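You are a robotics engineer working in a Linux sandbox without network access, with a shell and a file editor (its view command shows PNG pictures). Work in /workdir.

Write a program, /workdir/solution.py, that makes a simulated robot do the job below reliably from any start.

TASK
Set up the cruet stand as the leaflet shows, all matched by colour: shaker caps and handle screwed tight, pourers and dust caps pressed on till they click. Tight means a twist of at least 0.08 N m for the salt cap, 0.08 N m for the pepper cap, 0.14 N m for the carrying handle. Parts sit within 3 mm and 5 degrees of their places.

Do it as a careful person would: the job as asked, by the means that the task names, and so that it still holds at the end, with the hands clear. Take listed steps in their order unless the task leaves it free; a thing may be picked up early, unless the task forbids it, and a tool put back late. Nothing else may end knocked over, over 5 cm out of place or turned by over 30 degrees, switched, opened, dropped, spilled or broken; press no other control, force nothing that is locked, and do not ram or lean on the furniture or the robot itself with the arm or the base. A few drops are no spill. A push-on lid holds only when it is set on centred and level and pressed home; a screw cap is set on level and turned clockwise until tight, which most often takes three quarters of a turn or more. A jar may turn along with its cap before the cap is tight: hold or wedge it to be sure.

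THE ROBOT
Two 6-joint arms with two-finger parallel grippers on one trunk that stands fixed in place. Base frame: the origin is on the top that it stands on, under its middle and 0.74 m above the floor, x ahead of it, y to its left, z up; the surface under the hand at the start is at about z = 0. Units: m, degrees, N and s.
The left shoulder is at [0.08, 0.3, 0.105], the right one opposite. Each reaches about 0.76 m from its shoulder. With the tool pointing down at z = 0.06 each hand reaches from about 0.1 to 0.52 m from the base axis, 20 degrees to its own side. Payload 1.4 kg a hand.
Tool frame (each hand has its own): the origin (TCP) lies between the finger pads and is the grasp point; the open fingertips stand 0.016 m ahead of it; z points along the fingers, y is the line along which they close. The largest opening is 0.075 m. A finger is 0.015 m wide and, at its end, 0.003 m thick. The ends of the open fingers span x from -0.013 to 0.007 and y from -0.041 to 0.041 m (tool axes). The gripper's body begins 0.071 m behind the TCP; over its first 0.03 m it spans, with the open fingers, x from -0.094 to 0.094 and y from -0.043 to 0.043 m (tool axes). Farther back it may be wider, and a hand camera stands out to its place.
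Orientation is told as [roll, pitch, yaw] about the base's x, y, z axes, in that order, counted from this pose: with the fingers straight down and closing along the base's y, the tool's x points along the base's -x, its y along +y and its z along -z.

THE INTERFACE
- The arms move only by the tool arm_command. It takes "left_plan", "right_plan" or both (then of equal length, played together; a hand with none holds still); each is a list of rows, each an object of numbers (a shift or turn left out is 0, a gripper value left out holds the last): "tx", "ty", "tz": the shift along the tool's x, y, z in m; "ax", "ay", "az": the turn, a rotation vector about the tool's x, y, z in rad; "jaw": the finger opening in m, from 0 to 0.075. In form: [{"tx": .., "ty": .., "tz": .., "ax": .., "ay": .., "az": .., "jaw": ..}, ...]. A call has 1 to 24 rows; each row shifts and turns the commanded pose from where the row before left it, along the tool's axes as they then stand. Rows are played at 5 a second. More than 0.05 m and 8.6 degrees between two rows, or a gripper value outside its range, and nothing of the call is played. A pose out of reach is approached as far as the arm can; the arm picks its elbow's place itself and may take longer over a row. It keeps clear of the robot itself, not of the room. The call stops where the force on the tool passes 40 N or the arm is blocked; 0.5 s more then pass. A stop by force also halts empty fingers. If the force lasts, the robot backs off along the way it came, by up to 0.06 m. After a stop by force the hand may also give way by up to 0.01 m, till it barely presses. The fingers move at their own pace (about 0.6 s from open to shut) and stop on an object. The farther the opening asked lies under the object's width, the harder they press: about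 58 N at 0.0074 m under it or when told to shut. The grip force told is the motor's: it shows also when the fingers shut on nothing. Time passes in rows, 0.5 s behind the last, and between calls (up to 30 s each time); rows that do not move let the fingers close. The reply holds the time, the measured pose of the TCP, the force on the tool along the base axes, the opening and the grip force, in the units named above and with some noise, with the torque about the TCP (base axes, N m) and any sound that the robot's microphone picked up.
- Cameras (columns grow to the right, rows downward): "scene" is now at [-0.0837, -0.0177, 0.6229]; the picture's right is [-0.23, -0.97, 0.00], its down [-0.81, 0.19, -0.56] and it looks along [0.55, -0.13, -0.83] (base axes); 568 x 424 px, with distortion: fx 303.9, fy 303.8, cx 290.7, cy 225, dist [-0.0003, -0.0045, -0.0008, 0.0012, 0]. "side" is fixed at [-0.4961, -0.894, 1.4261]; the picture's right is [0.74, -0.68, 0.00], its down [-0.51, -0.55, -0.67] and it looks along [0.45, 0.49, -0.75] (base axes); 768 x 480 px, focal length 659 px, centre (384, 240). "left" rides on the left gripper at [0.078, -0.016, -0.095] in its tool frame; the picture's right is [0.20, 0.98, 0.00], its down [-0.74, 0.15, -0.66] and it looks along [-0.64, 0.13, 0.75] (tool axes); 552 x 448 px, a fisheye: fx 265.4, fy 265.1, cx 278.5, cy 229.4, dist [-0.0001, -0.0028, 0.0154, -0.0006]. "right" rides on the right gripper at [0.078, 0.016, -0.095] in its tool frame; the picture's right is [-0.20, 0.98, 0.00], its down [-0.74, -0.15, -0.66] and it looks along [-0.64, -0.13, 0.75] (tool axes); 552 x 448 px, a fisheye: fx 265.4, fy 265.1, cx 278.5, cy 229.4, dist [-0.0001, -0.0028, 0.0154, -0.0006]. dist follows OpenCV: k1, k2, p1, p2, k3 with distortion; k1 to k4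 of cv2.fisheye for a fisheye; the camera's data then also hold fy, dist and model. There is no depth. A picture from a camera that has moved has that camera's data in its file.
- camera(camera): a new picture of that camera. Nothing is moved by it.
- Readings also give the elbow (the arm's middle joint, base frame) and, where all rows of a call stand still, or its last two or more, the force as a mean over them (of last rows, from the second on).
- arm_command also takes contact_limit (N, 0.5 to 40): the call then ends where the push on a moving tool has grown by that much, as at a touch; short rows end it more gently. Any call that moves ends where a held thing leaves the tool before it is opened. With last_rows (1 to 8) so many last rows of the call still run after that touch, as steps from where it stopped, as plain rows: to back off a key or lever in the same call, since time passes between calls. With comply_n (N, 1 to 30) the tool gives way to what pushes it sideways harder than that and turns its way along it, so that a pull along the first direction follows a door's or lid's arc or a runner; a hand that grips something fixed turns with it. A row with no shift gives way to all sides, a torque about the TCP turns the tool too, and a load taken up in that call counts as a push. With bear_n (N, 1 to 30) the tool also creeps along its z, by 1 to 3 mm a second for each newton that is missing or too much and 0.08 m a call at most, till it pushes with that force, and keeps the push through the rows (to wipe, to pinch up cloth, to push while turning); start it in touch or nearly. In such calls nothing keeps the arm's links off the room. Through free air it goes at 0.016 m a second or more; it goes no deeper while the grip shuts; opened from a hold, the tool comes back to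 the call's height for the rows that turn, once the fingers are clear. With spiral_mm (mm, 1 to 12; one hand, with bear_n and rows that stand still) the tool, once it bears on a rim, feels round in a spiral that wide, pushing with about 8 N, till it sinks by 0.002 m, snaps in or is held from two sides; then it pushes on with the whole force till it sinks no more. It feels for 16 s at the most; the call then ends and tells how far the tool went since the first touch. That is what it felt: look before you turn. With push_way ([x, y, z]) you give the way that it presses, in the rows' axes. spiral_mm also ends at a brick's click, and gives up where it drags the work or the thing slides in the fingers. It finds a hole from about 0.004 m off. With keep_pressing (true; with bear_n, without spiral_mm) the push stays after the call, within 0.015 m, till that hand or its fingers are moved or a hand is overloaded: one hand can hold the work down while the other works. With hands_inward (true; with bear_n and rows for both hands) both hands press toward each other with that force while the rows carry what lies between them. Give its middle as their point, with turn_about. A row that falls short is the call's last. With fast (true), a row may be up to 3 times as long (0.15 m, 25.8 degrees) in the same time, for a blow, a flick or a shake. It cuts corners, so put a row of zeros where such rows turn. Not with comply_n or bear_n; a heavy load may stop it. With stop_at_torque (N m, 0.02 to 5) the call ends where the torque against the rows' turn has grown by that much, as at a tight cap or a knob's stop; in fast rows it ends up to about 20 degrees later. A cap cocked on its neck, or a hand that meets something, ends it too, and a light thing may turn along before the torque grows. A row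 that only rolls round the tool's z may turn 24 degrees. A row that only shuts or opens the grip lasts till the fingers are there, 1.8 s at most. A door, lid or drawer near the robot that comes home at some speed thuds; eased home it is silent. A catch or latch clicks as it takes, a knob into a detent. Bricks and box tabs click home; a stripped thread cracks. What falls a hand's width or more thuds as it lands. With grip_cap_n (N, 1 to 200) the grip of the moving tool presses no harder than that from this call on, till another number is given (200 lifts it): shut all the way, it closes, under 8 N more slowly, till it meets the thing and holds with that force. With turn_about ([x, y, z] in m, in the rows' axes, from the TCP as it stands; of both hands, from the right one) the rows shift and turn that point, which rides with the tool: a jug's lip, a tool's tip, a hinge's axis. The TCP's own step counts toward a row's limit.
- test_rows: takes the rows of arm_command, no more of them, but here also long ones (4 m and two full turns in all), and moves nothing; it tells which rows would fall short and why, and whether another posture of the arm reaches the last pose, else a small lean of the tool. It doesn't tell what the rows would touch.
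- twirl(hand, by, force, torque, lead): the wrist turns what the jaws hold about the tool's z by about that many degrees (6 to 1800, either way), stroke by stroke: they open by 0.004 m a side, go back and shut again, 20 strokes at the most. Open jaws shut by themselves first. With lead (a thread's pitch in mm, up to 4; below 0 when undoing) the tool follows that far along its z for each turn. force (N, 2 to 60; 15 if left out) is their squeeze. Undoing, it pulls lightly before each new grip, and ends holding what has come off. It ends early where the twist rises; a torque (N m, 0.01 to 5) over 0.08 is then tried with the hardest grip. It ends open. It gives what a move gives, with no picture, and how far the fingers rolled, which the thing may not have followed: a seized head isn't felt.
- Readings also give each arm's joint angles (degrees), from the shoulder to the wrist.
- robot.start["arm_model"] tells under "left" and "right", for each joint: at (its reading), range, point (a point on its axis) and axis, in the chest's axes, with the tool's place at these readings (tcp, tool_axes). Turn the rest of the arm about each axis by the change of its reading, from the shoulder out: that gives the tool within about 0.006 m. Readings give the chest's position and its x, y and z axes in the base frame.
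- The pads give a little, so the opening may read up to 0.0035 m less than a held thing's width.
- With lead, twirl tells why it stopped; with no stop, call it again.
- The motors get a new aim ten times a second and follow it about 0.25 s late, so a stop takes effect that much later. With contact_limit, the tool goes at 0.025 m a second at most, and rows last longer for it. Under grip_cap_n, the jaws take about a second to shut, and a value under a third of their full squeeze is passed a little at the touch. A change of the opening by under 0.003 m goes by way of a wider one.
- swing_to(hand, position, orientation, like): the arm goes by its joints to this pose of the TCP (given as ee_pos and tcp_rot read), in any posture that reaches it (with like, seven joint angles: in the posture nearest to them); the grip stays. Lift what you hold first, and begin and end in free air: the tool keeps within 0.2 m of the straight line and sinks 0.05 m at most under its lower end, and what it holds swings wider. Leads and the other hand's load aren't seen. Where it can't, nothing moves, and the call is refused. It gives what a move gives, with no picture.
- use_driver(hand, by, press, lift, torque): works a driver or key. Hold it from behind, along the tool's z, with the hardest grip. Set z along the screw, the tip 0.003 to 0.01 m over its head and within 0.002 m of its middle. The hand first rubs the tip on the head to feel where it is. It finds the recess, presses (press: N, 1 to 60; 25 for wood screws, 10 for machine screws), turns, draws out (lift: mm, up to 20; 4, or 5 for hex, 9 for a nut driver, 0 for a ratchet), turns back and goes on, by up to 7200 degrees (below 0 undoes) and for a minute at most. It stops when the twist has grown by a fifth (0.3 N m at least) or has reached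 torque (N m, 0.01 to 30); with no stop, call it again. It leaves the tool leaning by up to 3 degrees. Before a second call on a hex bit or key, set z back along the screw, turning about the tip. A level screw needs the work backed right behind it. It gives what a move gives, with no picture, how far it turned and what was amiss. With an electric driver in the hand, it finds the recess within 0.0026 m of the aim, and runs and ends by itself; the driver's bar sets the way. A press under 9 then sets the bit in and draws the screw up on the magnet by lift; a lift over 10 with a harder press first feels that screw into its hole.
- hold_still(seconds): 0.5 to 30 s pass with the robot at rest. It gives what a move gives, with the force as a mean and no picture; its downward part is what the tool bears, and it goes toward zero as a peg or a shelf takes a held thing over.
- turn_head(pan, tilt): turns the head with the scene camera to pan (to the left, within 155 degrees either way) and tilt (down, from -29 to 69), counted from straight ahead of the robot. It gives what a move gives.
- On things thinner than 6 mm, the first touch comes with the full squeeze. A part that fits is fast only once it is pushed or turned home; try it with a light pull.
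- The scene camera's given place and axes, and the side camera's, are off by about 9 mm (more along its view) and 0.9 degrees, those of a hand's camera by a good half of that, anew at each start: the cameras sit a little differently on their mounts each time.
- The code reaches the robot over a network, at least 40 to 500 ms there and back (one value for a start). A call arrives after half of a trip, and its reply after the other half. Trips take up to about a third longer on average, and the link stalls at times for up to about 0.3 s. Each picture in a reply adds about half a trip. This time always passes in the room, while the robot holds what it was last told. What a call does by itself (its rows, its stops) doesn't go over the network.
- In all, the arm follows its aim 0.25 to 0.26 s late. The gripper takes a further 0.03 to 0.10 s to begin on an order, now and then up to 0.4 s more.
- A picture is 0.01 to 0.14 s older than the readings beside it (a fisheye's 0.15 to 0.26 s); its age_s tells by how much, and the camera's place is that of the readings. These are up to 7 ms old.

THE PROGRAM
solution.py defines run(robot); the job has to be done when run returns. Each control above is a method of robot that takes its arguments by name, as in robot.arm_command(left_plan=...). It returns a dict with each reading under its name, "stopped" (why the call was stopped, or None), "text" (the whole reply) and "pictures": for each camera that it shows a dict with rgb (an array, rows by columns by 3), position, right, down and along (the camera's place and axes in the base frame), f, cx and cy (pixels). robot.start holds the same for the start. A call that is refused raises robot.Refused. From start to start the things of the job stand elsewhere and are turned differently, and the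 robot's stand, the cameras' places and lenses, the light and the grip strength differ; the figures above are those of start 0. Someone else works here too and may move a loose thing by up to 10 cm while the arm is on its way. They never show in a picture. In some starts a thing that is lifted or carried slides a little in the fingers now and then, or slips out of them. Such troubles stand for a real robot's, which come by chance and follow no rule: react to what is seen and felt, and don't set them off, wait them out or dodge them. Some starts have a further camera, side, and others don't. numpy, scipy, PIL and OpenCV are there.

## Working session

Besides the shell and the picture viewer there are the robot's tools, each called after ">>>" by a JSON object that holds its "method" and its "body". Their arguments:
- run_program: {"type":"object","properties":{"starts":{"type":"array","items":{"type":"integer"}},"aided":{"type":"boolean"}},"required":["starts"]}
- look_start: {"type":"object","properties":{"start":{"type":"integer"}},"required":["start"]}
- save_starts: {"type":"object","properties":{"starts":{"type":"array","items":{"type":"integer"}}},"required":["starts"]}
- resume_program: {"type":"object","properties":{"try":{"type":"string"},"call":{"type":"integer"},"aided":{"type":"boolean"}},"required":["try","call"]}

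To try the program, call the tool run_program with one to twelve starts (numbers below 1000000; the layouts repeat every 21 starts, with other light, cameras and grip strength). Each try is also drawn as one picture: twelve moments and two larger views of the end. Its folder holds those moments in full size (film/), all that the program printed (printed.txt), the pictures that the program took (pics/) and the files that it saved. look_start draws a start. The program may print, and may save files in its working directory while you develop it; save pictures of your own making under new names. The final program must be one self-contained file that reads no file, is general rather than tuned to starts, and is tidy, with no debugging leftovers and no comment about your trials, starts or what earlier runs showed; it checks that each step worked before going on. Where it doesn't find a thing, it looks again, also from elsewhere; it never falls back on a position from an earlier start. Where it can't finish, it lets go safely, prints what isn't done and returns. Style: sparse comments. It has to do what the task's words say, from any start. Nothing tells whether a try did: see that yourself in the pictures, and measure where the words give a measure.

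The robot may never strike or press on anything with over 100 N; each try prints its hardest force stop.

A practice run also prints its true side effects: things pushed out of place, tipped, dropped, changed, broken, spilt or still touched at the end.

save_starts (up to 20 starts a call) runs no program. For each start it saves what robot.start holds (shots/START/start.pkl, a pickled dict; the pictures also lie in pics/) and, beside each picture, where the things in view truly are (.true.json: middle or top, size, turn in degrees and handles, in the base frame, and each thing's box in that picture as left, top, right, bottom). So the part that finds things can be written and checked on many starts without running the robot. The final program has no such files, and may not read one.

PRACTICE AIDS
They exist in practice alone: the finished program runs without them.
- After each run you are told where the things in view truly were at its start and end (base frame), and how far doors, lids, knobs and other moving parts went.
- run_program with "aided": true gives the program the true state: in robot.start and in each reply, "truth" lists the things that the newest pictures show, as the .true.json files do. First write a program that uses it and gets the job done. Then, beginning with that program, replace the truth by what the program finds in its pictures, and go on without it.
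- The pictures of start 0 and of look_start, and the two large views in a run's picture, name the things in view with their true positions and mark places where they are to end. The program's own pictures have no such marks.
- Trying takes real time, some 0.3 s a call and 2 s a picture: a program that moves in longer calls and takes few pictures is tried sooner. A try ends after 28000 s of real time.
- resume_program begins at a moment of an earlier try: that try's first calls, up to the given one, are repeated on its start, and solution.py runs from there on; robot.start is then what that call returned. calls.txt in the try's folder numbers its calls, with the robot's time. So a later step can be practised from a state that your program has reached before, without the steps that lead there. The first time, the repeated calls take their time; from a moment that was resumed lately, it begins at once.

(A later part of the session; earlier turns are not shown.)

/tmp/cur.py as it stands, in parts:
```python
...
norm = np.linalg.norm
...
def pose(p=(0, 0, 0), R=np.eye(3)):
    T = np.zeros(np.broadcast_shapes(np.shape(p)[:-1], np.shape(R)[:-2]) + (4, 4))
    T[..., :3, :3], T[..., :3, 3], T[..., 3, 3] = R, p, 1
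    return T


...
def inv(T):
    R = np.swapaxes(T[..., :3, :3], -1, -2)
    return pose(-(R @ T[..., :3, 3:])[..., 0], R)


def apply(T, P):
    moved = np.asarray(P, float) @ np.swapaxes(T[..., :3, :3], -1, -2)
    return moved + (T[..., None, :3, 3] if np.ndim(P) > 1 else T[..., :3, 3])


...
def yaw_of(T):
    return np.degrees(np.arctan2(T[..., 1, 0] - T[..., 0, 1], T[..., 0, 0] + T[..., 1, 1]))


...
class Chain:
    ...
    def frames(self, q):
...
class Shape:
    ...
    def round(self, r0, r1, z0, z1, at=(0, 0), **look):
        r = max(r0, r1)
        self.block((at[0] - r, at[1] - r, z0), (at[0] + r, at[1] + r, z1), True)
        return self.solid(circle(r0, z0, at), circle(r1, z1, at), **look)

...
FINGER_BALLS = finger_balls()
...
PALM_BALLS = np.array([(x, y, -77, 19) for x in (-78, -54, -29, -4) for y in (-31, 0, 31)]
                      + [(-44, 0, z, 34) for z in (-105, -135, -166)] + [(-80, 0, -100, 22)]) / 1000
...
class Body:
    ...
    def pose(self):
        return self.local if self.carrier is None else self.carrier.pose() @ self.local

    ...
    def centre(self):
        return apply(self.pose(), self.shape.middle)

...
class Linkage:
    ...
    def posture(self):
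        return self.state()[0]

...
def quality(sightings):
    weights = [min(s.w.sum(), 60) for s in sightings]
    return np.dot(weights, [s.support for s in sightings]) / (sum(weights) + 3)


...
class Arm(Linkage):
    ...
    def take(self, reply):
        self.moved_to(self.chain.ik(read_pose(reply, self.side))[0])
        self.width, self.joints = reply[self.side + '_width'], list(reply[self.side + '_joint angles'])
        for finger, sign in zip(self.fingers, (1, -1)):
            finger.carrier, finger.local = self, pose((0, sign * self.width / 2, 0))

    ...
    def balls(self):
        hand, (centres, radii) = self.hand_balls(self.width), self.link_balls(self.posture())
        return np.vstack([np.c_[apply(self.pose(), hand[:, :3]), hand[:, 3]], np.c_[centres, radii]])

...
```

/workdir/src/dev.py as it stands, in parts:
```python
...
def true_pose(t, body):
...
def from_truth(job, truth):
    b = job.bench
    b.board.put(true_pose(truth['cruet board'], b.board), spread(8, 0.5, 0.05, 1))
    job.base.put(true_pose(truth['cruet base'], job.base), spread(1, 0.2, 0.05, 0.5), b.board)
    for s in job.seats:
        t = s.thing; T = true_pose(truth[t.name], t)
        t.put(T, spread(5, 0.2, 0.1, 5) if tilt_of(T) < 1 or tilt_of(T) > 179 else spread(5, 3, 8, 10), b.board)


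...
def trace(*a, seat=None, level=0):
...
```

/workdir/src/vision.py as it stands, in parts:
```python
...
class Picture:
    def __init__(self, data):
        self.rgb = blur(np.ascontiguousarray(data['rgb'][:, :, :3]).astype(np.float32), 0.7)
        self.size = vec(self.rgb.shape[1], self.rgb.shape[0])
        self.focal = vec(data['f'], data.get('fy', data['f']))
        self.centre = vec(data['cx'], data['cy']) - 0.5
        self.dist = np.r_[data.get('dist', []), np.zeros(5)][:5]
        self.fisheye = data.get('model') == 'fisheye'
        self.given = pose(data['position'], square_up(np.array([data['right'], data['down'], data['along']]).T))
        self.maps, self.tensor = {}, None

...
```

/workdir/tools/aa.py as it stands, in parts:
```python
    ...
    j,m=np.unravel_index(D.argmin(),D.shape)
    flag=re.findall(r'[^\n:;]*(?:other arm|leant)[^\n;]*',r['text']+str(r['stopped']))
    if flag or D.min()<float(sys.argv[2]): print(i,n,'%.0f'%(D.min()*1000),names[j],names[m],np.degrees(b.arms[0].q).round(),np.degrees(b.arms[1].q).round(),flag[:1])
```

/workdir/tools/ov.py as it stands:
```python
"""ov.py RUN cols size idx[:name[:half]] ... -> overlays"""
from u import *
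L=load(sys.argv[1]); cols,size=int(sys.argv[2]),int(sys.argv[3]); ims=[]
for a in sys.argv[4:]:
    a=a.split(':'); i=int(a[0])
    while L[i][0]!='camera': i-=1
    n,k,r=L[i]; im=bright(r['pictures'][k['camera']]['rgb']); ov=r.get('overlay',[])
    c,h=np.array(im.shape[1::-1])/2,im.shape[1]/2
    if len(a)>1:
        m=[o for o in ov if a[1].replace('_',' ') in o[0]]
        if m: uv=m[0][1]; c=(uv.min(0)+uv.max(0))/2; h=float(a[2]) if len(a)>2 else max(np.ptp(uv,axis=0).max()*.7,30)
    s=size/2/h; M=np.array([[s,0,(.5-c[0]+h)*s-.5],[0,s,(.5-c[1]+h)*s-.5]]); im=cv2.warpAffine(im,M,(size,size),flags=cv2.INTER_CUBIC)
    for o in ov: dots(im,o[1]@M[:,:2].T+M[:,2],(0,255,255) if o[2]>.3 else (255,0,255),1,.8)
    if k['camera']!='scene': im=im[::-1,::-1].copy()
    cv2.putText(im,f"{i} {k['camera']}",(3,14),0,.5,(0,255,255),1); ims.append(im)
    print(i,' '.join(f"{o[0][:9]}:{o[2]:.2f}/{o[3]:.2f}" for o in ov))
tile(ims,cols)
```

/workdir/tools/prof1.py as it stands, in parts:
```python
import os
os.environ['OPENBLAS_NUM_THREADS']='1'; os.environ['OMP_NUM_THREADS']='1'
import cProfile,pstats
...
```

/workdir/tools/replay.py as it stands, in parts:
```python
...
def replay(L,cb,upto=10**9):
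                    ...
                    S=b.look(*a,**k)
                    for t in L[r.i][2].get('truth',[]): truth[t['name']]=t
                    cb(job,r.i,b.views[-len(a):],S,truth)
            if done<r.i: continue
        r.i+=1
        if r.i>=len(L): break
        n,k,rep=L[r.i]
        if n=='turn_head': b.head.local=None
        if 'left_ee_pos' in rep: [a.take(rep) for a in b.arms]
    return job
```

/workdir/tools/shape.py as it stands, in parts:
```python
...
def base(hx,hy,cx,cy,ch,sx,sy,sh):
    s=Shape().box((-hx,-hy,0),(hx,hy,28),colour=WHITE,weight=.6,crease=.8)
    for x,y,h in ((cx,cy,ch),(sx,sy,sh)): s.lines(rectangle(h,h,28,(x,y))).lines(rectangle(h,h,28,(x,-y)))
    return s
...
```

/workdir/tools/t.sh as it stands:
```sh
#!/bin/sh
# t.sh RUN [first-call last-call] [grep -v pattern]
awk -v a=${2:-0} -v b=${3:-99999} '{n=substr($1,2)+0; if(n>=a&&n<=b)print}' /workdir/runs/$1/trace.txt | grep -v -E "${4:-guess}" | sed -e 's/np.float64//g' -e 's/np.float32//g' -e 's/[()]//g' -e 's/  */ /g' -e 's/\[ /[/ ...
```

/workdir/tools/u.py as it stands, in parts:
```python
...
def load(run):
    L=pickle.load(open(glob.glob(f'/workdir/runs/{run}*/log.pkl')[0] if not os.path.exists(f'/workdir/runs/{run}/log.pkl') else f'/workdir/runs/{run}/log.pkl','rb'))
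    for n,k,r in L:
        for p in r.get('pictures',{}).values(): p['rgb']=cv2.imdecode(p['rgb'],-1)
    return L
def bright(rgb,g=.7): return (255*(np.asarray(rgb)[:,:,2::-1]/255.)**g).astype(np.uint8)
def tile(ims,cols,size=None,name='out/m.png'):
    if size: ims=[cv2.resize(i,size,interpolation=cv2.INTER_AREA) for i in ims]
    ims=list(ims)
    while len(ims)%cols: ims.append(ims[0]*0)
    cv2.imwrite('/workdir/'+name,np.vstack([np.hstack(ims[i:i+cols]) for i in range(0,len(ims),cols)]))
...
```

```bash
cd /workdir/tools; grep -h -B14 "not well between" ../runs/017_start{22,26,34}/trace.txt | grep -v guess | sed -e 's/np.float64//g' -e 's/np.float32//g' -e 's/[()]//g' -e 's/  */ /g' | cut -c1-150 | head -60; grep -c TROUBLE ../runs/017*/trace.txt; grep -h TROUBLE ../runs/017*/trace.txt | sed 's/.*TROUBLE//' | sort | uniq -c | sort -rn
```

```text
[604 1031s] push 9 [-1. 1. 8.7] | est [-1. -1.5 -0.4] t5.5 y120.8 true [0. 0. 1.] t1 y117
[610 1037s] sees vinegar pourer [0.59, 0.95, 0.85, 0.58, 0.99, 0.82] 
[610 1037s] released | est [ 0.6 -0.6 1.1] t0.4 y119.0 true [0. 0. 1.] t0 y117
[614 1047s] sees vinegar pourer [0.59, 0.97, 0.86] 
[616 1050s] sees vinegar pourer [0.61, 0.92, 0.84] 
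[616 1050s] reach miss [ 1.9 -0.2 4.4] 
[618 1053s] sees vinegar pourer [0.65, 0.88, 0.84] 
[618 1053s] reach miss [ 0.3 -0.9 -0.4] 
[619 1056s] width 24.2 10.7 
[619 1056s] TROUBLE the vinegar pourer is not well between the fingers 
[625 1066s] == vinegar pourer 
[628 1072s] sees vinegar pourer [0.65, 0.97, 0.85] 
[630 1076s] sees vinegar pourer [0.65, 0.93, 0.83] 
[630 1076s] reach miss [ 3.2 -2.2 3.8] 
[632 1079s] sees vinegar pourer [0.68, 0.85, 0.82] 
[632 1079s] reach miss [-2.5 -1.8 -0.3] 
[633 1082s] TEXT snap 
[633 1082s] width 0.0 10.7 
[633 1082s] TROUBLE the vinegar pourer is not well between the fingers 
--
[558 961s] push 9 [ 5. -2.6 14.1] | est [-2.8 -0.2 0.1] t2.8 y-112.5 true [0. 1. 2.] t1 y-111
[564 966s] sees oil pourer [0.63, 0.9, 0.85, 0.57, 0.99, 0.8] 
[564 966s] released | est [-0.5 0.1 2.1] t2.5 y-111.0 true [0. 1. 1.] t0 y-111
[568 975s] sees oil pourer [0.62, 0.89, 0.86] 
[570 979s] sees oil pourer [0.66, 0.84, 0.86] 
[570 979s] reach miss [ 2. -1. 6.2] 
[572 982s] sees oil pourer [0.7, 0.82, 0.83] 
[572 982s] reach miss [ 1.3 -0.7 1.4] 
[573 985s] width 24.0 10.7 
[573 985s] TROUBLE the oil pourer is not well between the fingers 
--
[708 1360s] push 9 [ 3.6 3.3 13.8] | est [-2.2 -1.3 -1.1] t5.2 y-21.8 true [ 0. -1. 2.] t1 y-23
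[714 1366s] sees vinegar pourer [0.55, 0.93, 0.85, 0.55, 1.0, 0.82] 
[714 1366s] released | est [-0.2 -0.2 1. ] t0.4 y-21.5 true [0. 0. 1.] t0 y-23
[718 1375s] sees vinegar pourer [0.59, 0.91, 0.87] 
[720 1379s] sees vinegar pourer [0.55, 0.85, 0.85] 
[720 1379s] reach miss [1.1 0.9 5.4] 
[722 1383s] sees vinegar pourer [0.56, 0.87, 0.84] 
[722 1383s] reach miss [-0.9 0.4 -0.4] 
[723 1386s] width 24.3 10.7 
[723 1386s] TROUBLE the vinegar pourer is not well between the fingers 
[729 1426s] == vinegar pourer 
[732 1432s] sees vinegar pourer [0.61, 1.0, 0.83] 
[734 1436s] sees vinegar pourer [0.55, 0.87, 0.82] 
[734 1436s] reach miss [0.9 2.3 3. ] 
[736 1439s] sees vinegar pourer [0.52, 0.87, 0.82] 
[736 1439s] reach miss [0.7 1. 1.3] 
[737 1442s] width 23.8 10.7 
[737 1442s] TROUBLE the vinegar pourer is not well between the fingers 
../runs/017_start22/trace.txt:3
../runs/017_start23/trace.txt:9
../runs/017_start24/trace.txt:0
../runs/017_start25/trace.txt:2
../runs/017_start26/trace.txt:4
../runs/017_start27/trace.txt:1
../runs/017_start28/trace.txt:1
../runs/017_start31/trace.txt:0
../runs/017_start32/trace.txt:0
../runs/017_start34/trace.txt:11
../runs/017_start37/trace.txt:10
../runs/017_start38/trace.txt:0
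      8  the carrying handle is not seen where it should be 
      7  the vinegar dust cap is not seen where it should be 
      7  the left arm was stopped on its way 
      4  the vinegar pourer is not well between the fingers 
      4  the oil dust cap is not seen where it should be 
      2  the salt shaker is not seen where it should be 
      2  the fingers do not come to rest round the carrying handle 
      1  the vinegar pourer is not seen where it should be 
      1  the right arm was stopped on its way 
      1  the right arm finds no free way 
      1  the pepper shaker is not seen where it should be 
      1  the oil pourer is not well between the fingers 
      1  the left hand cannot reach there 
      1  the carrying handle cannot be set down as it is held 
```

```bash
cd /workdir/tools; ./t.sh 017_start23 515 560 'guess|sees' | cut -c1-150; echo; ./t.sh 017_start28 615 645 'guess|sees' | cut -c1-150; echo;  ./t.sh 017_start22 633 650 'guess' | cut -c1-150; grep -h -o "TEXT.*" ../runs/017*/trace.txt | sed 's/row [0-9]*//g' | sort | uniq -c | sort -rn | cut -c1-150 | head -20
```

```text
[516 947s] hold changed [-0.1 -0 0.1] 0.2 
[516 947s] entry miss [1.4 -0.6] tilt 0.6 yaw -0.2 h 14.5 | est [-2.1 -0.2 28.5] t1.5 y97.3 true [-3 0 28] t1 y99
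[526 967s] hold changed [0.2 -0 -0.2] 0.3 
[526 967s] entry miss [-0.1 -0.9] tilt 0.0 yaw -0.6 h 8.3 | est [-1.8 0.9 22.4] t1.2 y96.9 true [-2 1 21] t0 y99
[527 972s] in 8 | est [-0.8 -0 9.3] t0.5 y96.9 true [-1 0 9] t1 y99
[530 976s] hold changed [1 -0 1] 0.3 
[530 976s] down | est [-0.1 -0.4 0.3] t0.3 y98.1 true [0 0 1] t1 y99
[531 980s] TEXT snap 
[531 980s] push 5 [5 -5.2 12.2] | est [-0.8 -0.3 -1.3] t0.4 y98.0 true [0 0 1] t0 y99
[532 981s] TEXT pop 
[536 984s] released | est [0.2 -0.4 0.1] t0.3 y100.1 true [0 0 0] t0 y99
[536 984s] DONE | est [0.2 -0.4 0.1] t0.3 y100.1 true [0 0 0] t0 y99
[536 984s] == vinegar pourer 
[536 984s] pick right 20 19.0 
[546 1007s] reach miss [1.1 -0.6 0.8] 
[547 1010s] width 25.0 26.0 
[549 1012s] hold changed [-0.2 0.2 -0.4] 1.5 
[552 1019s] hold changed [0.3 0.1 -0.3] 0.7 
[560 1033s] hold changed [0.1 0 -0.2] 1.0 

[622 1059s] hold changed [0.1 0 -0.3] 0.5 
[622 1059s] entry miss [0.9 -0.7] tilt 0.8 yaw -0.2 h 17.3 | est [-1.1 -0.6 31.3] t1.8 y82.3 true [-2 -1 31] t1 y81
[627 1068s] hold changed [0 0 -0.1] 0.3 
[627 1068s] entry miss [0.2 0.2] tilt 0.2 yaw -0.1 h 9.7 | est [-1.2 -0.6 23.7] t1.1 y82.4 true [-2 -1 23] t0 y82
[628 1073s] in 8 | est [-0.1 0.8 8] t0.9 y82.5 true [0 0 8] t2 y82
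[631 1076s] hold changed [1.9 0.3 -1] 4.8 
[631 1076s] down | est [-1 -0.9 1.5] t5.2 y81.7 true [0 0 1] t1 y81
[632 1080s] push 5 [0.9 0.7 5.9] | est [-1.4 -1.7 0.1] t5.1 y81.7 true [0 0 1] t1 y81
[633 1081s] TEXT snap 
[633 1081s] push 9 [4.2 2.1 14.2] | est [-2.6 -1.2 -1.5] t5.1 y81.8 true [0 0 1] t0 y82
[634 1082s] TEXT pop 
[639 1086s] released | est [0.2 -0.3 -0.4] t0.2 y82.7 true [0 0 0] t0 y82
[639 1086s] DONE | est [0.2 -0.3 -0.4] t0.2 y82.7 true [0 0 0] t0 y82
[639 1086s] == oil dust cap 
[639 1086s] pick left 30 11.0 

[633 1082s] TEXT snap 
[633 1082s] width 0.0 10.7 
[633 1082s] TROUBLE the vinegar pourer is not well between the fingers 
[640 1094s] == vinegar pourer 
[640 1094s] DONE | est [0.7 -0.1 1.6] t0.9 y120.0 true [10 1 -1] t8 y119
[640 1094s] == oil dust cap 
[640 1094s] pick left 30 11.0 
[643 1097s] sees oil dust cap [0.65, 1.0, 1.0] 
[646 1102s] sees oil dust cap [0.71, 1.0, 1.0] 
[648 1106s] sees oil dust cap [0.71, 1.0, 1.0] 
[648 1106s] reach miss [0.7 0.8 -0.3] 
[649 1109s] width 14.4 15.0 
     39 TEXT  snap 
     18 TEXT left hand out of reach, approached as far as the arm can:  (: the arm would meet the other arm; shor  
      4 TEXT hardest press of base, trunk or arm so far: 32 N  
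      3 TEXT left hand out of reach, approached as far as the arm can:  (: the arm would meet the other arm; sh  
      2 TEXT the left forearm leant on something, up to 26 N  
      2 TEXT right hand out of reach, approached as far as the arm can:  (: the arm would meet the robot's body;   
      2 TEXT  pop 
      1 TEXT the left forearm leant on something, up to 31 N / hardest press of base, trunk or arm so far: 32 N  
      1 TEXT the left forearm leant on something, up to 16 N  
      1 TEXT the left forearm leant on something, up to 13 N  
      1 TEXT stopped (left hand): the arm was blocked (hand on the other arm); the commanded pose is now the measured one  
      1 TEXT left hand out of reach, approached as far as the arm can:  (: the arm would meet the robot's body;  
```

```bash
cd /workdir/tools; ls ../runs/017_start22/ ../runs/017_start22/pics | head -12; grep -E "^(61[5-9]|62[0-9]|63[0-9]|640) " ../runs/017_start22/calls.txt | tr '\n' ';'; grep -E "^\[(6[4-9][0-9]|7[01][0-9]) " ../runs/017_start22/trace.txt | grep -E "DONE|down|entry" | cut -c1-150; python3 - <<'E'
import re,glob
for f in sorted(glob.glob('/workdir/runs/017_start*/trace.txt')):
    cur=None; out=[]
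    for l in open(f):
        if '==' in l: cur=l.split('== ')[1].strip(); out.append('|'+cur[0]+cur.split()[1][0])
        if cur and ('pourer' in cur or 'dust' in cur):
            m=re.search(r'push (\S+) \[(.*?)\]',l)
            if m: F=[float(x) for x in m.group(2).split()]; out.append('%d(%.0f,%.0f)'%(float(m.group(1)),F[2],(F[0]**2+F[1]**2)**.5))
            elif 'snap' in l: out.append('SNAP')
            elif 'pop' in l: out.append('POP')
            elif 'released' in l: out.append('rel')
    print(f[-12:-10],' '.join(o for o in out[4:] if o!='|ch'))
E
```

```text
../runs/017_start22/:
calls.txt
film
film.png
pics
printed.txt
solution.py
trace.txt

../runs/017_start22/pics:
000_left.json
000_left.png
615 1050.8 s camera;616 1053.4 s arm_command;617 1054.1 s camera;618 1056.1 s arm_command;619 1057.1 s arm_command;620 1058.3 s arm_command;621 1060.4 s arm_command;622 1062.8 s arm_command;623 1066.3 s arm_command;624 1066.9 s camera;625 1068.9 s arm_command;626 1072.4 s arm_command;627 1073.0 s camera;628 1076.0 s arm_command;629 1076.7 s camera;630 1079.4 s arm_command;631 1080.1 s camera;632 1082.4 s arm_command;633 1083.4 s arm_command;634 1084.8 s arm_command;635 1085.8 s swing_to;636 1087.9 s arm_command;637 1090.1 s arm_command;638 1093.6 s arm_command;639 1094.3 s camera;640 1097.2 s arm_command;[640 1094s] DONE | est [ 0.7 -0.1  1.6] t0.9 y120.0 true [10.  1. -1.] t8 y119
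[668 1142s] entry miss [-0.3  0.5] tilt 0.5 yaw 0.3 h 10.8 | est [-2.5  1.  23.9] t1.9 y127.8 true [-3.  1. 24.] t3 y129
[672 1150s] down | est [0.4 0.  0.1] t1.2 y127.2 true [ 0.  0. -0.] t2 y129
[677 1187s] DONE | est [ 0.2  0.2 -0.2] t0.1 y127.0 true [ 0.  0. -0.] t0 y129
[701 1235s] entry miss [ 0.4 -1. ] tilt 0.4 yaw -0.5 h 13.0 | est [-1.7 -2.2 26. ] t1.6 y97.0 true [-3. -3. 27.] t3 y94
[704 1240s] entry miss [-0.1  0.1] tilt 0.4 yaw 0.2 h 9.3 | est [-1.9 -1.  22.2] t1.6 y97.7 true [-3. -2. 23.] t3 y94
[708 1248s] down | est [ 0.5  0.1 -0.9] t0.8 y99.6 true [-1.  0. -0.] t2 y94
[714 1256s] DONE | est [ 0.2 -0.1 -0.7] t0.0 y99.8 true [ 0.  0. -0.] t0 y94
22 |oc |vc |op 5(7,3) 9(13,4) rel SNAP |vp 5(9,5) 9(9,1) rel |vp SNAP |vp |od SNAP rel |vd SNAP rel
23 |sc |pc |oc |vc |op SNAP 5(12,7) POP rel |vp SNAP 5(10,5) rel |od SNAP rel |vd SNAP rel
24 |oc |vc
25 |pc |oc |vc |op SNAP 5(10,6) rel |vp SNAP 5(10,5) rel |od SNAP rel |vd SNAP rel
26 |oc |vc |op 5(5,3) 9(14,6) rel |op SNAP |vp SNAP 5(8,5) rel |od |od SNAP rel |vd SNAP rel
27 |oc |oc |vc |op SNAP 5(8,4) rel |vp SNAP rel |od SNAP rel |vd SNAP rel
28 |oc |vc |op 5(10,6) 9(13,4) rel SNAP |vp 5(6,1) SNAP 9(14,5) POP rel |od |od SNAP rel |vd SNAP rel
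31 |oc |vc |op SNAP rel |vp 5(4,0) 9(12,5) rel SNAP |od SNAP rel |vd SNAP rel
32 |oc |vc |op
34 |oc |vc |op SNAP 5(9,4) rel |vp 5(11,6) 9(14,5) rel |vp |vp SNAP |od |od |od SNAP rel |vd |vd |vd |vd |vd |vd |vd
37 |pc |oc |vc |op SNAP 5(11,7) rel |vp SNAP rel |od SNAP rel |vd |vd |vd SNAP rel
38 |oc |vc |op SNAP 5(10,7) rel |vp 5(6,3) SNAP 9(10,4) rel |od 5(7,2) 9(12,2) rel SNAP 3(10,6) |vd SNAP rel
```

```bash
cd /workdir/tools; ls ../runs/017_start22/pics | grep png | sed -n '195,225p' | tr '\n' ' '; python3 - <<'E'
from u import *
import re
calls=[l.split() for l in open('/workdir/runs/017_start22/calls.txt') if l[0].isdigit()]
cams=[int(c[0]) for c in calls if c[-1]=='camera']
files=sorted(glob.glob('/workdir/runs/017_start22/pics/*.png'))
print(len(cams),len(files),files[:6])
ims=[]
for c in (617,631,639,642,700):
    k=cams.index(c) if c in cams else np.searchsorted(cams,c); f=[x for x in files if not x.split('/')[-1].startswith('000')][k]; print(c,f)
    im=bright(cv2.imread(f)[:,:,::-1])
    if 'scene' in f: im=im[80:260,190:420]
    else: im=im[::-1,::-1]
    ims.append(im)
tile(ims,3,(552,448))
E
```

```text
626_right.png 628_right.png 631_right.png 633_right.png 634_right.png 635_scene.png 639_right.png 640_left.png 644_right.png 645_left.png 648_right.png 649_left.png 656_right.png 657_left.png 661_right.png 664_right.png 666_right.png 673_scene.png 676_right.png 678_right.png 680_right.png 688_scene.png 690_left.png 691_scene.png 694_left.png 696_left.png 699_left.png 701_left.png 702_left.png 703_scene.png 708_left.png 263 267 ['/workdir/runs/017_start22/pics/000_left.png', '/workdir/runs/017_start22/pics/000_right.png', '/workdir/runs/017_start22/pics/000_scene.png', '/workdir/runs/017_start22/pics/000_side.png', '/workdir/runs/017_start22/pics/001_left.png',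 '/workdir/runs/017_start22/pics/002_right.png']
617 /workdir/runs/017_start22/pics/666_right.png
631 /workdir/runs/017_start22/pics/680_right.png
639 /workdir/runs/017_start22/pics/688_scene.png
642 /workdir/runs/017_start22/pics/691_scene.png
700 /workdir/runs/017_start22/pics/750_left.png
```

View /workdir/out/m.png

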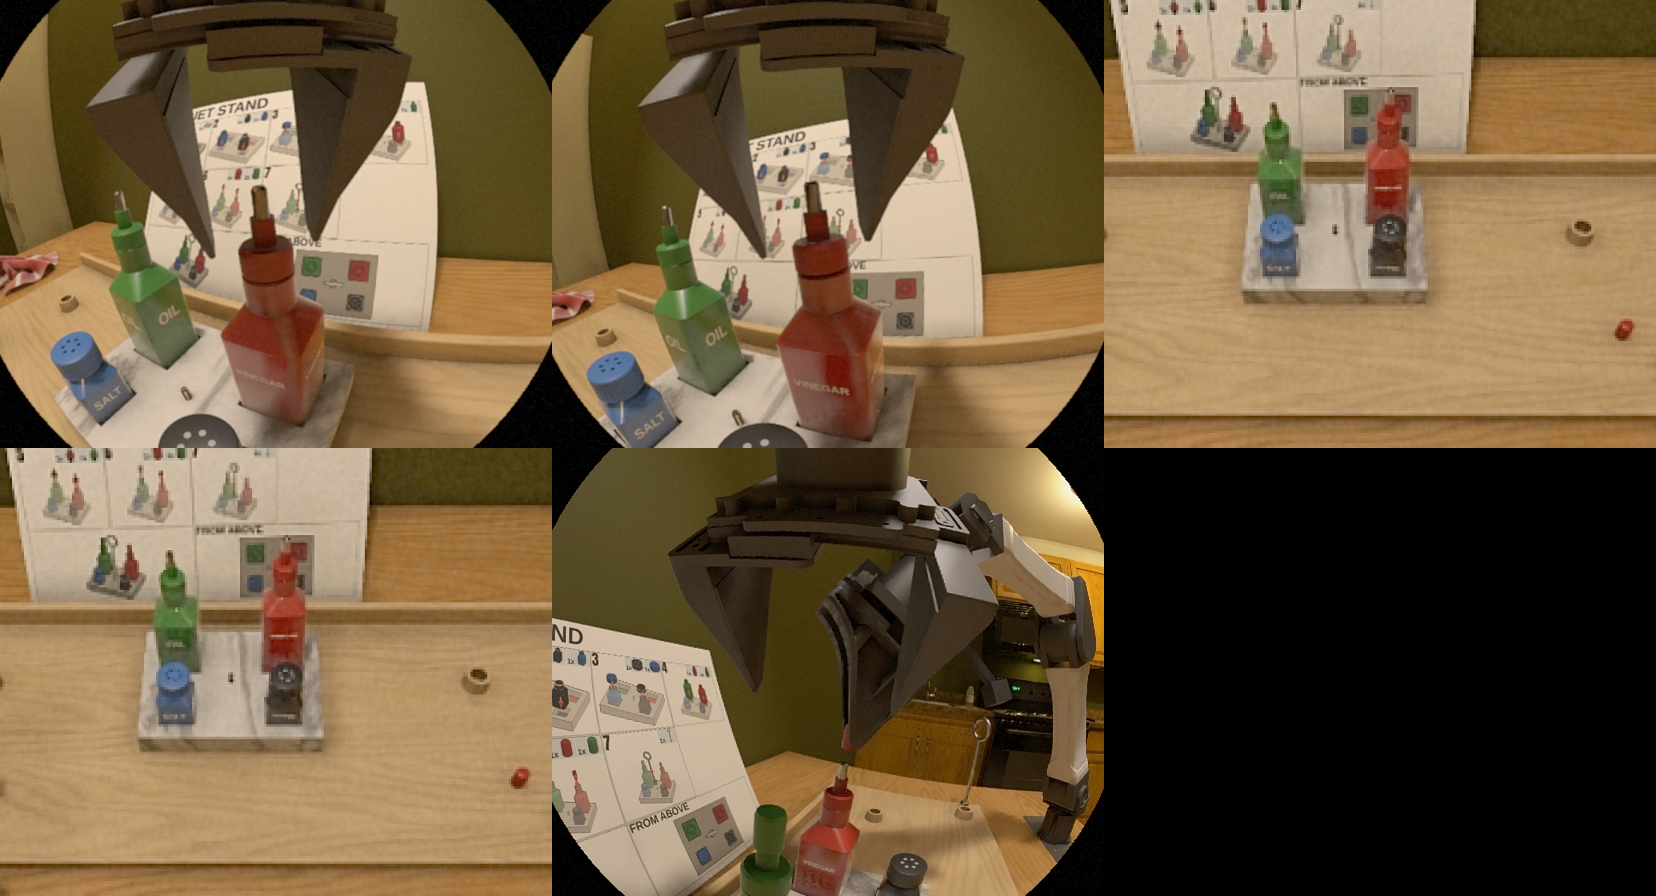

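```bash
cd /workdir/tools; python3 - <<'E'
from u import *
for run,i in (('017_start23',532),('017_start28',634)):
    L=pickle.load(open(f'/workdir/runs/{run}/log.pkl','rb'))
    for j in range(i-5,i+4):
        n,k,r=L[j]
        if n=='camera': continue
        h='left' if 'left' in str(list(k))+str(k.get('hand')) else 'right'
        print(j,n,len(k.get(h+'_plan',[])),r['time_s'],np.array(r[h+'_ee_pos'])*1000,r[h+'_tcp_rot'],r[h+'_wrist_force'],r[h+'_torque'],r[h+'_width'],r.get('heard'),[ (t['name'][:9],t['centre'],t['tilt']) for t in r.get('truth',[]) if ('oil' if h=='left' else 'vinegar') in t['name'] and 'dust' not in t['name']])
    print([l for l in L[i][2]['text'].split('\n') if 'heard' in l])
E
```

```text
527 arm_command 10 972.2 [388.8  10.9 172.1] [-0.8, -23.2, -39.4] [-2.9, 2.7, -0.4] [0.02, 0.02, 0.02] 0.025 None [('oil cruet', [0.393, 0.02, 0.081], 0), ('oil poure', [0.392, 0.02, 0.162], 1)]
528 arm_command 11 975.6 [389.6  10.8 164.4] [-0.8, -23.9, -39.3] [4.4, -3.6, 6.1] [0.02, 0.04, -0.06] 0.025 None [('oil cruet', [0.393, 0.02, 0.081], 0), ('oil poure', [0.393, 0.02, 0.154], 1)]
531 arm_command 4 979.8 [389.   10.4 163.2] [-0.9, -24.1, -39.3] [5.0, -5.2, 12.2] [-0.04, 0.24, -0.01] 0.025 snap [('oil cruet', [0.393, 0.02, 0.081], 0), ('oil poure', [0.393, 0.02, 0.154], 0)]
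532 arm_command 1 980.9 [389.   10.3 164.1] [-0.9, -24.2, -39.3] [0.4, -0.8, 1.5] [0.02, 0.1, 0.0] 0.025 pop [('oil cruet', [0.393, 0.02, 0.081], 0), ('oil poure', [0.393, 0.02, 0.154], 0)]
533 arm_command 1 982.2 [389.2  10.5 164.2] [-0.8, -24.3, -39.3] [0.2, -0.1, -0.5] [0.01, -0.02, 0.04] 0.0398 None [('oil cruet', [0.393, 0.02, 0.081], 0), ('oil poure', [0.393, 0.02, 0.153], 0)]
534 arm_command 6 984.2 [378.9  19.3 195.1] [-0.8, -23.5, -39.4] [-2.5, 1.7, -5.3] [-0.05, -0.07, -0.02] 0.0398 None [('oil cruet', [0.393, 0.02, 0.081], 0), ('oil poure', [0.393, 0.02, 0.153], 0)]
['heard: pop']
629 arm_command 11 1075.8 [435.8 -42.  163.5] [0.3, -33.1, 35.3] [6.2, 3.8, 7.4] [-0.07, 0.15, -0.01] 0.025 None [('vinegar c', [0.442, -0.045, 0.081], 0), ('vinegar p', [0.443, -0.045, 0.154], 1)]
632 arm_command 4 1079.5 [435.8 -42.8 162.4] [0.4, -33.0, 35.2] [0.9, 0.7, 5.9] [-0.02, -0.07, -0.01] 0.025 None [('vinegar c', [0.442, -0.045, 0.081], 0), ('vinegar p', [0.442, -0.045, 0.154], 1)]
633 arm_command 4 1081.1 [434.6 -42.2 160.8] [0.5, -33.0, 35.3] [4.2, 2.1, 14.2] [0.08, 0.27, 0.08] 0.0251 snap [('vinegar c', [0.442, -0.045, 0.081], 0), ('vinegar p', [0.442, -0.045, 0.154], 0)]
634 swing_to 0 1082.1 [435.5 -42.  163.3] [0.4, -33.3, 35.3] [1.0, 1.0, 1.3] [-0.06, 0.1, -0.01] 0.0251 pop [('vinegar c', [0.442, -0.045, 0.081], 0), ('vinegar p', [0.442, -0.045, 0.154], 0)]
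635 arm_command 1 1083.1 [435.4 -41.8 163.4] [0.5, -33.4, 35.3] [1.3, 1.3, 0.7] [0.02, 0.06, -0.03] 0.0251 None [('vinegar c', [0.442, -0.045, 0.081], 0), ('vinegar p', [0.442, -0.045, 0.154], 0)]
636 arm_command 1 1084.3 [435.3 -41.6 163.5] [0.5, -33.4, 35.3] [2.7, 2.4, 2.1] [0.0, 0.0, -0.04] 0.0401 None [('vinegar c', [0.442, -0.045, 0.081], 0), ('vinegar p', [0.442, -0.045, 0.153], 0)]
637 arm_command 6 1086.3 [419.4 -52.6 191.1] [0.4, -32.6, 35.3] [1.4, 0.1, -3.3] [0.12, -0.1, 0.01] 0.0401 None [('vinegar c', [0.442, -0.045, 0.081], 0), ('vinegar p', [0.442, -0.045, 0.153], 0)]
['heard: pop']
```

```bash
cd /workdir/tools; cat ../runs/017_start34/printed.txt | cut -c1-120 | head -30; cat > dr.py <<'E'
import os
os.environ['OPENBLAS_NUM_THREADS']='1'
from replay import *
cv2.setNumThreads(1)
L=load(sys.argv[1]); every=int(sys.argv[2]); cnt=[0]
def cb(job,i,views,S,truth):
    cnt[0]+=1
    if cnt[0]%every or i<int(sys.argv[3]): return
    b=job.bench; out=''
    B=job.base.pose(); TB=true_pose(truth['cruet base'],job.base)
    for t in (job.seats[8].thing,job.seats[9].thing,job.seats[10].thing):
        if t.local is not None and t.name in truth: out+=' %s'%np.round(1000*(apply(inv(B),t.centre())-apply(inv(TB),truth[t.name]['centre'])))
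    sd=np.sqrt(np.diag(b.belief.cov))
    print(i,'base',np.round(1000*(B[:3,3]-TB[:3,3])),'%.1f'%yaw_of(B),'onboard',np.round(1000*job.base.local[:3,3]),'%.1f'%yaw_of(job.base.local),out,'L',np.degrees(b.arms[0].errors[:6]).round(1),'R',np.degrees(b.arms[1].errors[:6]).round(1),'q%.2f'%quality(S))
replay(L,cb,int(sys.argv[4]))
E
python3 dr.py 017_start34 9 0 830 | sed -e 's/  */ /g' -e 's/\[ /[/g' -e 's/\. / /g' -e 's/\.\]/]/g' | cut -c1-190
```

```text
REFUSED swing_to it found no way there; nothing moved
vinegar pourer: the vinegar pourer is not well between the fingers
REFOUND oil dust cap [0.273, 0.226, 0.023] 0 [0.27 0.22 0.02]
REFOUND vinegar dust cap [0.307, -0.258, 0.023] 0 [ 0.28 -0.27  0.02]
REFOUND carrying handle [0.291, -0.393, 0.113] 0 [ 0.26 -0.41  0.11]
vinegar pourer: the vinegar pourer is not well between the fingers
REFOUND carrying handle [0.291, -0.393, 0.113] 0 [ 0.27 -0.41  0.11]
oil dust cap: the oil dust cap is not seen where it should be
REFOUND carrying handle [0.291, -0.393, 0.113] 0 [ 0.27 -0.41  0.11]
oil dust cap: the oil dust cap is not seen where it should be
REFOUND oil dust cap [0.273, 0.226, 0.023] 0 [0.27 0.21 0.02]
REFOUND carrying handle [0.291, -0.393, 0.113] 0 [ 0.28 -0.42  0.11]
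vinegar dust cap: the vinegar dust cap is not seen where it should be
REFOUND carrying handle [0.291, -0.393, 0.113] 0 [ 0.28 -0.42  0.11]
vinegar dust cap: the vinegar dust cap is not seen where it should be
REFOUND carrying handle [0.291, -0.393, 0.113] 0 [ 0.27 -0.41  0.11]
vinegar dust cap: the vinegar dust cap is not seen where it should be
REFOUND carrying handle [0.291, -0.393, 0.113] 0 [ 0.27 -0.41  0.11]
vinegar dust cap: the vinegar dust cap is not seen where it should be
BASE MOVED [-0.01 -0.02 -0.  ]
REFOUND vinegar dust cap [0.307, -0.258, 0.023] 0 [ 0.3  -0.28  0.02]
REFOUND carrying handle [0.291, -0.393, 0.113] 0 [ 0.27 -0.41  0.11]
vinegar dust cap: the vinegar dust cap is not seen where it should be
BASE MOVED [-0.01 -0.02  0.  ]
vinegar dust cap: the vinegar dust cap is not seen where it should be
BASE MOVED [-0.01 -0.02  0.  ]
vinegar dust cap: the vinegar dust cap is not seen where it should be
done 9 t 1751.4
28 base [-15 -7 0] -0.8 onboard [40 0 12] -0.1 [-1 1 0] [-1 -1 0] [1 -2 0] L [-1.3 -1.1 -0.6 2 0.6 -0.4] R [-0.8 0.1 0.5 5 0.5 -2.7] q0.68
65 base [-9 -16 -1] -1.8 onboard [41 -0 12] 0.0 [-1 1 0] [1 -1 -0] [2 -3 -0] L [-2.2 0 -0.4 -0 0.5 -0.4] R [-2.5 -0.2 0.3 4.8 0.3 -3.3] q0.69
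115 base [-8 -17 -1] -2.0 onboard [40 -0 12] -0.0 [-1 2 -0] [0 -1 -1] [2 -3 -1] L [-2.3 0.1 -0.5 -0.1 0.5 -0.3] R [-2.6 -0.2 0.5 4.9 0.2 -4.2] q0.66
162 base [-8 -18 -1] -2.4 onboard [40 -1 12] -0.1 [-1 2 -1] [-0 -1 -0] [1 -3 -0] L [-2.2 0.4 -0.6 -0.1 0.6 0.1] R [-2.8 -0.1 0.4 5.1 0.1 -3.7] q0.67
200 base [-8 -17 -1] -2.6 onboard [40 0 12] -0.2 [-1 1 -1] [0 -2 -0] [1 -4 -0] L [-2.2 0.6 -0.7 -0 0.7 0.2] R [-2.8 -0.2 -0.1 5.2 0.1 -3.4] q0.69
230 base [-9 -17 -1] -2.6 onboard [40 -0 12] -0.1 [-1 1 -1] [-0 -2 -0] [1 -3 0] L [-2.3 0.6 -0.7 0.1 0.7 0.2] R [-2.8 -0.4 -0.4 5.3 0 -3.2] q0.56
273 base [-9 -16 -1] -2.5 onboard [40 1 12] 0.0 [-0 1 -1] [-1 -3 -1] [-0 -3 -0] L [-2.3 0.6 -0.7 -0.1 0.8 0.3] R [-2.8 -0.3 -0.3 5.4 0 -3.3] q0.70
325 base [-9 -17 -1] -2.5 onboard [40 0 12] -0.0 [-1 1 -1] [-1 -3 -1] [-0 -3 -0] L [-2.3 0.7 -0.8 -0.1 0.8 0.3] R [-2.8 -0.3 -0.2 5.4 0 -3.3] q0.70
370 base [-9 -18 -1] -2.6 onboard [40 -1 12] -0.1 [-1 2 -1] [-1 -1 -1] [0 -2 -0] L [-2.3 0.8 -0.8 -0 0.8 0.3] R [-2.8 -0.1 -0.2 5.5 0 -3.3] q0.67
410 base [-9 -18 -1] -2.6 onboard [40 -1 12] -0.1 [-1 2 -1] [-0 -1 -0] [0 -2 0] L [-2.4 0.7 -0.7 -0.1 0.8 0.3] R [-2.8 -0.2 -0.1 5.4 0 -3.3] q0.62
451 base [-9 -18 -1] -2.7 onboard [40 -1 12] -0.2 [-2 2 -1] [-0 -1 -0] [1 -2 1] L [-2.4 0.7 -0.8 -0.1 0.8 0.3] R [-2.8 -0.2 -0.1 5.5 0.1 -3.2] q0.69
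504 base [-9 -18 -1] -2.8 onboard [40 -1 12] -0.3 [-2 1 -2] [-0 -2 0] [1 -2 1] L [-2.4 0.7 -0.8 -0.1 0.8 0.3] R [-2.9 -0.3 -0.1 5.5 0.2 -3.1] q0.65
535 base [-9 -17 -2] -2.5 onboard [40 -0 12] -0.0 [-1 1 -1] [-1 -2 0] [-1 -2 1] L [-2.3 0.5 -0.6 -0.1 0.8 0.3] R [-2.8 -0.2 0 5.4 0.2 -3.1] q0.69
575 base [-10 -17 -1] -2.7 onboard [40 -0 12] -0.2 [-1 1 -1] [0 -2 -0] [1 -2 1] L [-2.3 0.5 -0.5 -0.1 0.8 0.3] R [-2.8 -0.2 0 5.4 0.2 -3.1] q0.72
619 base [-10 -17 -1] -2.7 onboard [40 -0 12] -0.3 [-1 1 -1] [1 -2 -1] [2 -3 0] L [-2.3 0.6 -0.4 -0.1 0.9 0.3] R [-2.8 -0.2 0 5.5 0.2 -3.1] q0.62
655 base [-10 -16 -1] -2.7 onboard [40 -0 12] -0.2 [-1 1 -1] [0 -2 -1] [1 -3 0] L [-2.3 0.5 -0.4 -0.1 0.9 0.4] R [-2.8 -0.2 -0 5.5 0.2 -3.1] q0.70
685 base [-10 -17 -1] -2.6 onboard [40 -0 12] -0.1 [-1 1 -1] [0 -2 -1] [1 -2 0] L [-2.2 0.4 -0.4 -0.1 0.9 0.4] R [-2.7 -0.1 0 5.5 0.2 -3.1] q0.64
732 base [-10 -16 -1] -2.4 onboard [39 -0 12] 0.0 [-9 -6 -1] [11 -4 -0] [17 -4 -0] L [-2.2 0.4 -0.4 -0.1 0.9 0.4] R [-2.7 -0.1 0.1 5.5 0.2 -3.1] q0.66
763 base [-10 -16 -1] -2.4 onboard [40 -0 12] 0.0 [-7 -1 -1] [12 -9 -0] [1 -3 -0] L [-2.2 0.3 -0.4 -0.1 0.9 0.3] R [-2.7 -0 0.1 5.5 0.2 -3.1] q0.67
796 base [-10 -16 -1] -2.4 onboard [40 -0 12] 0.0 [-1 0 -1] [12 -9 -0] [13 -11 -0] L [-2.3 0.1 -0.3 -0.2 0.9 0.3] R [-2.7 -0 0.1 5.4 0.2 -3.1] q0.76
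```

```bash
cd /workdir/tools; cat > aa2.py <<'E'
import os
os.environ['OPENBLAS_NUM_THREADS']='1'
from replay import *
L=load(sys.argv[1])
job=replay(L,lambda *a:None,200); b=job.bench
nf=len(FINGER_BALLS)
names=['finger']*2*nf+['palm%d'%i for i in range(len(PALM_BALLS))]+['stalk']*5+['lens']+['upper%d'%i for i in range(5)]+['fore%d'%i for i in range(6)]+['w1','w2']
import re
for i,(n,k,r) in enumerate(L):
    if 'left_ee_pos' not in r or i>880: continue
    for a in b.arms: a.take(r)
    A,B=[a.balls() for a in b.arms]
    D=norm(A[:,None,:3]-B[:,:3],axis=2)-A[:,3:]-B[:,3]
    j,m=np.unravel_index(D.argmin(),D.shape)
    flag=re.findall(r'[^\n:;]*(?:other arm|leant)[^\n;]*',r['text']+str(r['stopped']))
    if flag or D.min()<float(sys.argv[2]):
        T,p,ax=b.arms[0].chain.frames(b.arms[0].posture()); R4=np.array([np.cross(ax[3],ax[4]),ax[3],ax[4]])
        print(i,n,'%.0f'%(D.min()*1000),names[j],names[m],flag[:1],'in link4',np.round(1000*R4@(B[m,:3]-p[4])),B[m,3],'p3',np.round(1000*R4@(p[3]-p[4])))
E
python3 aa2.py 017_start37 0.012 | cut -c1-200; python3 ov.py 017_start37 2 640 770 771 >/dev/null
```

```text
187 arm_command 6 palm0 finger [] in link4 [-106.  -66.   52.] 0.012 p3 [74. -0.  0.]
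188 arm_command 7 palm0 finger [] in link4 [-106.  -66.   53.] 0.012 p3 [74. -0.  0.]
189 arm_command 8 finger finger [] in link4 [-106.  -67.   60.] 0.012 p3 [74.  0.  0.]
547 arm_command 9 finger finger [] in link4 [-126.  -45.   56.] 0.0014615671641791045 p3 [74.  0.  0.]
774 arm_command 11 w2 finger ['the left forearm leant on something, up to 13 N'] in link4 [   0.  -24. -100.] 0.009916666666666667 p3 [74. -0.  0.]
830 arm_command 14 lens w2 [' the arm would meet the other arm'] in link4 [-136.  -90.   75.] 0.034 p3 [74.  0. -0.]
852 arm_command 14 w2 lens [' the arm would meet the other arm'] in link4 [-46. -30. -89.] 0.019 p3 [74.  0. -0.]
874 arm_command 19 w2 lens ['the left forearm leant on something, up to 16 N'] in link4 [   7.   48. -103.] 0.019 p3 [74. -0. -0.]
875 arm_command 17 w2 lens [' the arm would meet the other arm'] in link4 [   8.   45. -103.] 0.019 p3 [74.  0.  0.]
876 swing_to 18 w2 lens ['the left forearm leant on something, up to 26 N'] in link4 [   8.   45. -105.] 0.019 p3 [74.  0. -0.]
877 arm_command -9 palm9 lens ['the left forearm leant on something, up to 26 N'] in link4 [-78.  57. -36.] 0.019 p3 [74. -0.  0.]
879 arm_command -15 palm9 lens [] in link4 [-62.  60. -36.] 0.019 p3 [74. -0.  0.]
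```

View /workdir/out/m.png

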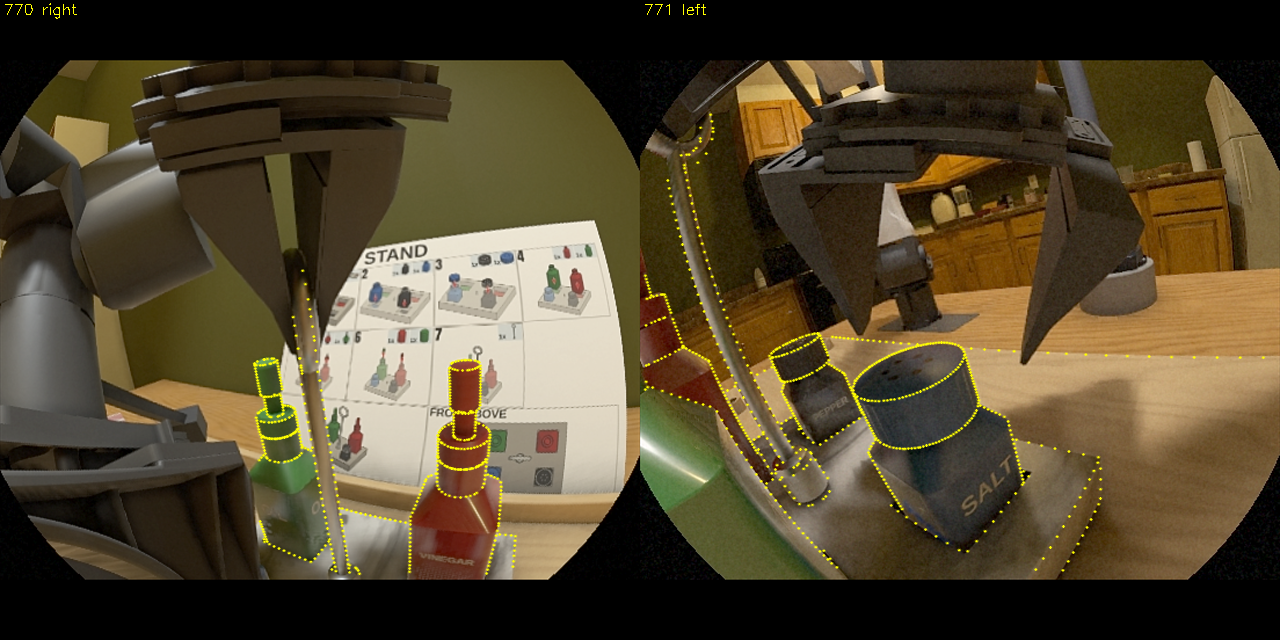

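```bash
cd /workdir/tools; f(){ grep -h -B$3 -m1 "$2" ../runs/017_start$1/trace.txt | sed -e 's/np.float64//g' -e 's/np.float32//g' -e 's/[()]//g' -e 's/  */ /g' | cut -c1-150; echo; }; f 23 "TROUBLE the right arm was stopped" 6; f 27 "cannot reach" 5; f 25 "pepper shaker is not seen" 6; f 25 "handle is not seen" 6; f 37 "pourer is not seen" 7; f 37 "no free way" 5; python3 - <<'E'
import pickle,re
L=pickle.load(open('/workdir/runs/017_start23/log.pkl','rb'))
tr=open('/workdir/runs/017_start23/trace.txt').read()
i=int(re.search(r'\[(\d+) \d+s\] TROUBLE the right arm was stopped',tr).group(1))
for j in range(i-3,i+1):
    n,k,r=L[j]; print(j,n,list(k),len(k.get('right_plan',[])),r.get('right_joint angles'),r.get('refused'))
E
```

```text
[157 268s] turn 20.0 lag 0.7 M 0.1 w 33.9 | est [0. 0. 8.] t0.0 y-15.4 true [0. 0. 8.] t1 y-35
[162 272s] guess salt cap 0.66 
[162 272s] guess salt cap 0.68 
[162 272s] sees salt cap [0.67, 0.86, 1.0, 0.69, 0.86, 1.0] 
[162 272s] released | est [0.2 0.1 7.8] t0.1 y-32.1 true [0. 0. 8.] t0 y-35
[162 272s] stroke left 10 6.0 180 
[164 282s] TROUBLE the right arm was stopped on its way 

[442 750s] guess oil cruet 0.37 
[442 750s] guess oil cruet 0.33 
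[442 750s] guess oil cruet 0.17 
[442 750s] sees oil cruet [0.56, 0.75, 0.82] 
[442 750s] hold changed [ 1.3 -0.1 -0.9] 2.7 
[442 750s] TROUBLE the left hand cannot reach there 

[291 539s] guess pepper cap 0.42 
[291 539s] guess pepper cap 0.35 
[291 539s] sees pepper cap [0.68, 0.99, 0.8] 
[291 539s] hold changed [ 0.1 -0. -0.1] 1.1 
[293 539s] guess pepper shaker 0.00 
[293 539s] sees pepper shaker [] 
[293 539s] TROUBLE the pepper shaker is not seen where it should be 

[755 1504s] DONE | est [-0.1 -0.3 -0.1] t0.3 y52.8 true [ 0. 0. -0.] t0 y64
[755 1504s] == carrying handle 
[755 1504s] pick right 80 100.0 
[760 1517s] guess carrying handle 0.00 
[760 1517s] POOR VIEW 0 0.00 
[760 1517s] sees carrying handle [] 
[760 1517s] TROUBLE the carrying handle is not seen where it should be 

[647 1098s] sees vinegar dust cap [0.78, 1.0, 0.85] 
[647 1098s] hold changed [-1. -0. 0.4] 2.2 
[649 1104s] guess vinegar dust cap 0.74 
[649 1104s] sees vinegar dust cap [0.8, 1.0, 0.8] 
[649 1104s] hold changed [-0.5 -0.1 0.5] 0.4 
[651 1104s] guess vinegar pourer 0.11 
[651 1104s] sees vinegar pourer [0.14, 1.0, 0.15] 
[651 1104s] TROUBLE the vinegar pourer is not seen where it should be 

[668 1171s] reach miss [0. 0.5 1.5] 
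[669 1174s] width 14.2 15.0 
[671 1176s] guess vinegar dust cap 0.72 
[671 1176s] sees vinegar dust cap [0.78, 1.0, 0.88] 
[671 1176s] hold changed [-0.6 0.2 1.3] 0.9 
[671 1176s] TROUBLE the right arm finds no free way 

161 camera ['camera'] 0 None None
162 camera ['camera'] 0 None None
163 arm_command ['right_plan'] 24 [7.6, -41.8, 0.0, 111.7, 64.4, 89.2, -35.5] None
164 arm_command ['right_plan'] 11 [-24.6, -30.9, 0.0, 90.2, 79.0, 87.4, 0.0] None
```

```bash
cd /workdir/tools; ls ../runs; python3 - <<'E'
from u import *
L=load('017_start34'); ims=[]
for i,(n,k,r) in enumerate(L[:32]):
    if n=='camera' and i>3:
        im=bright(r['pictures'][k['camera']]['rgb'],.8)
        if k['camera']!='scene': im=im[::-1,::-1].copy()
        cv2.putText(im,f"{i} {k['camera']}",(3,14),0,.5,(0,255,255),1); ims.append(im)
tile(ims[:9],3,(552,448))
E
```

```text
003_start0
004_start0
005_start0
005_start1
006_start0
007_start0
007_start1
008_start0
008_start1
009_start13
009_start6
010_start0
011_start0
011_start1
012_start0
012_start1
013_start3
013_start4
013_start6
014_start3
014_start4
014_start6
015_start0
015_start1
016_start0
017_start22
017_start23
017_start24
017_start25
017_start26
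017_start27
017_start28
017_start31
017_start32
017_start34
017_start37
017_start38
```

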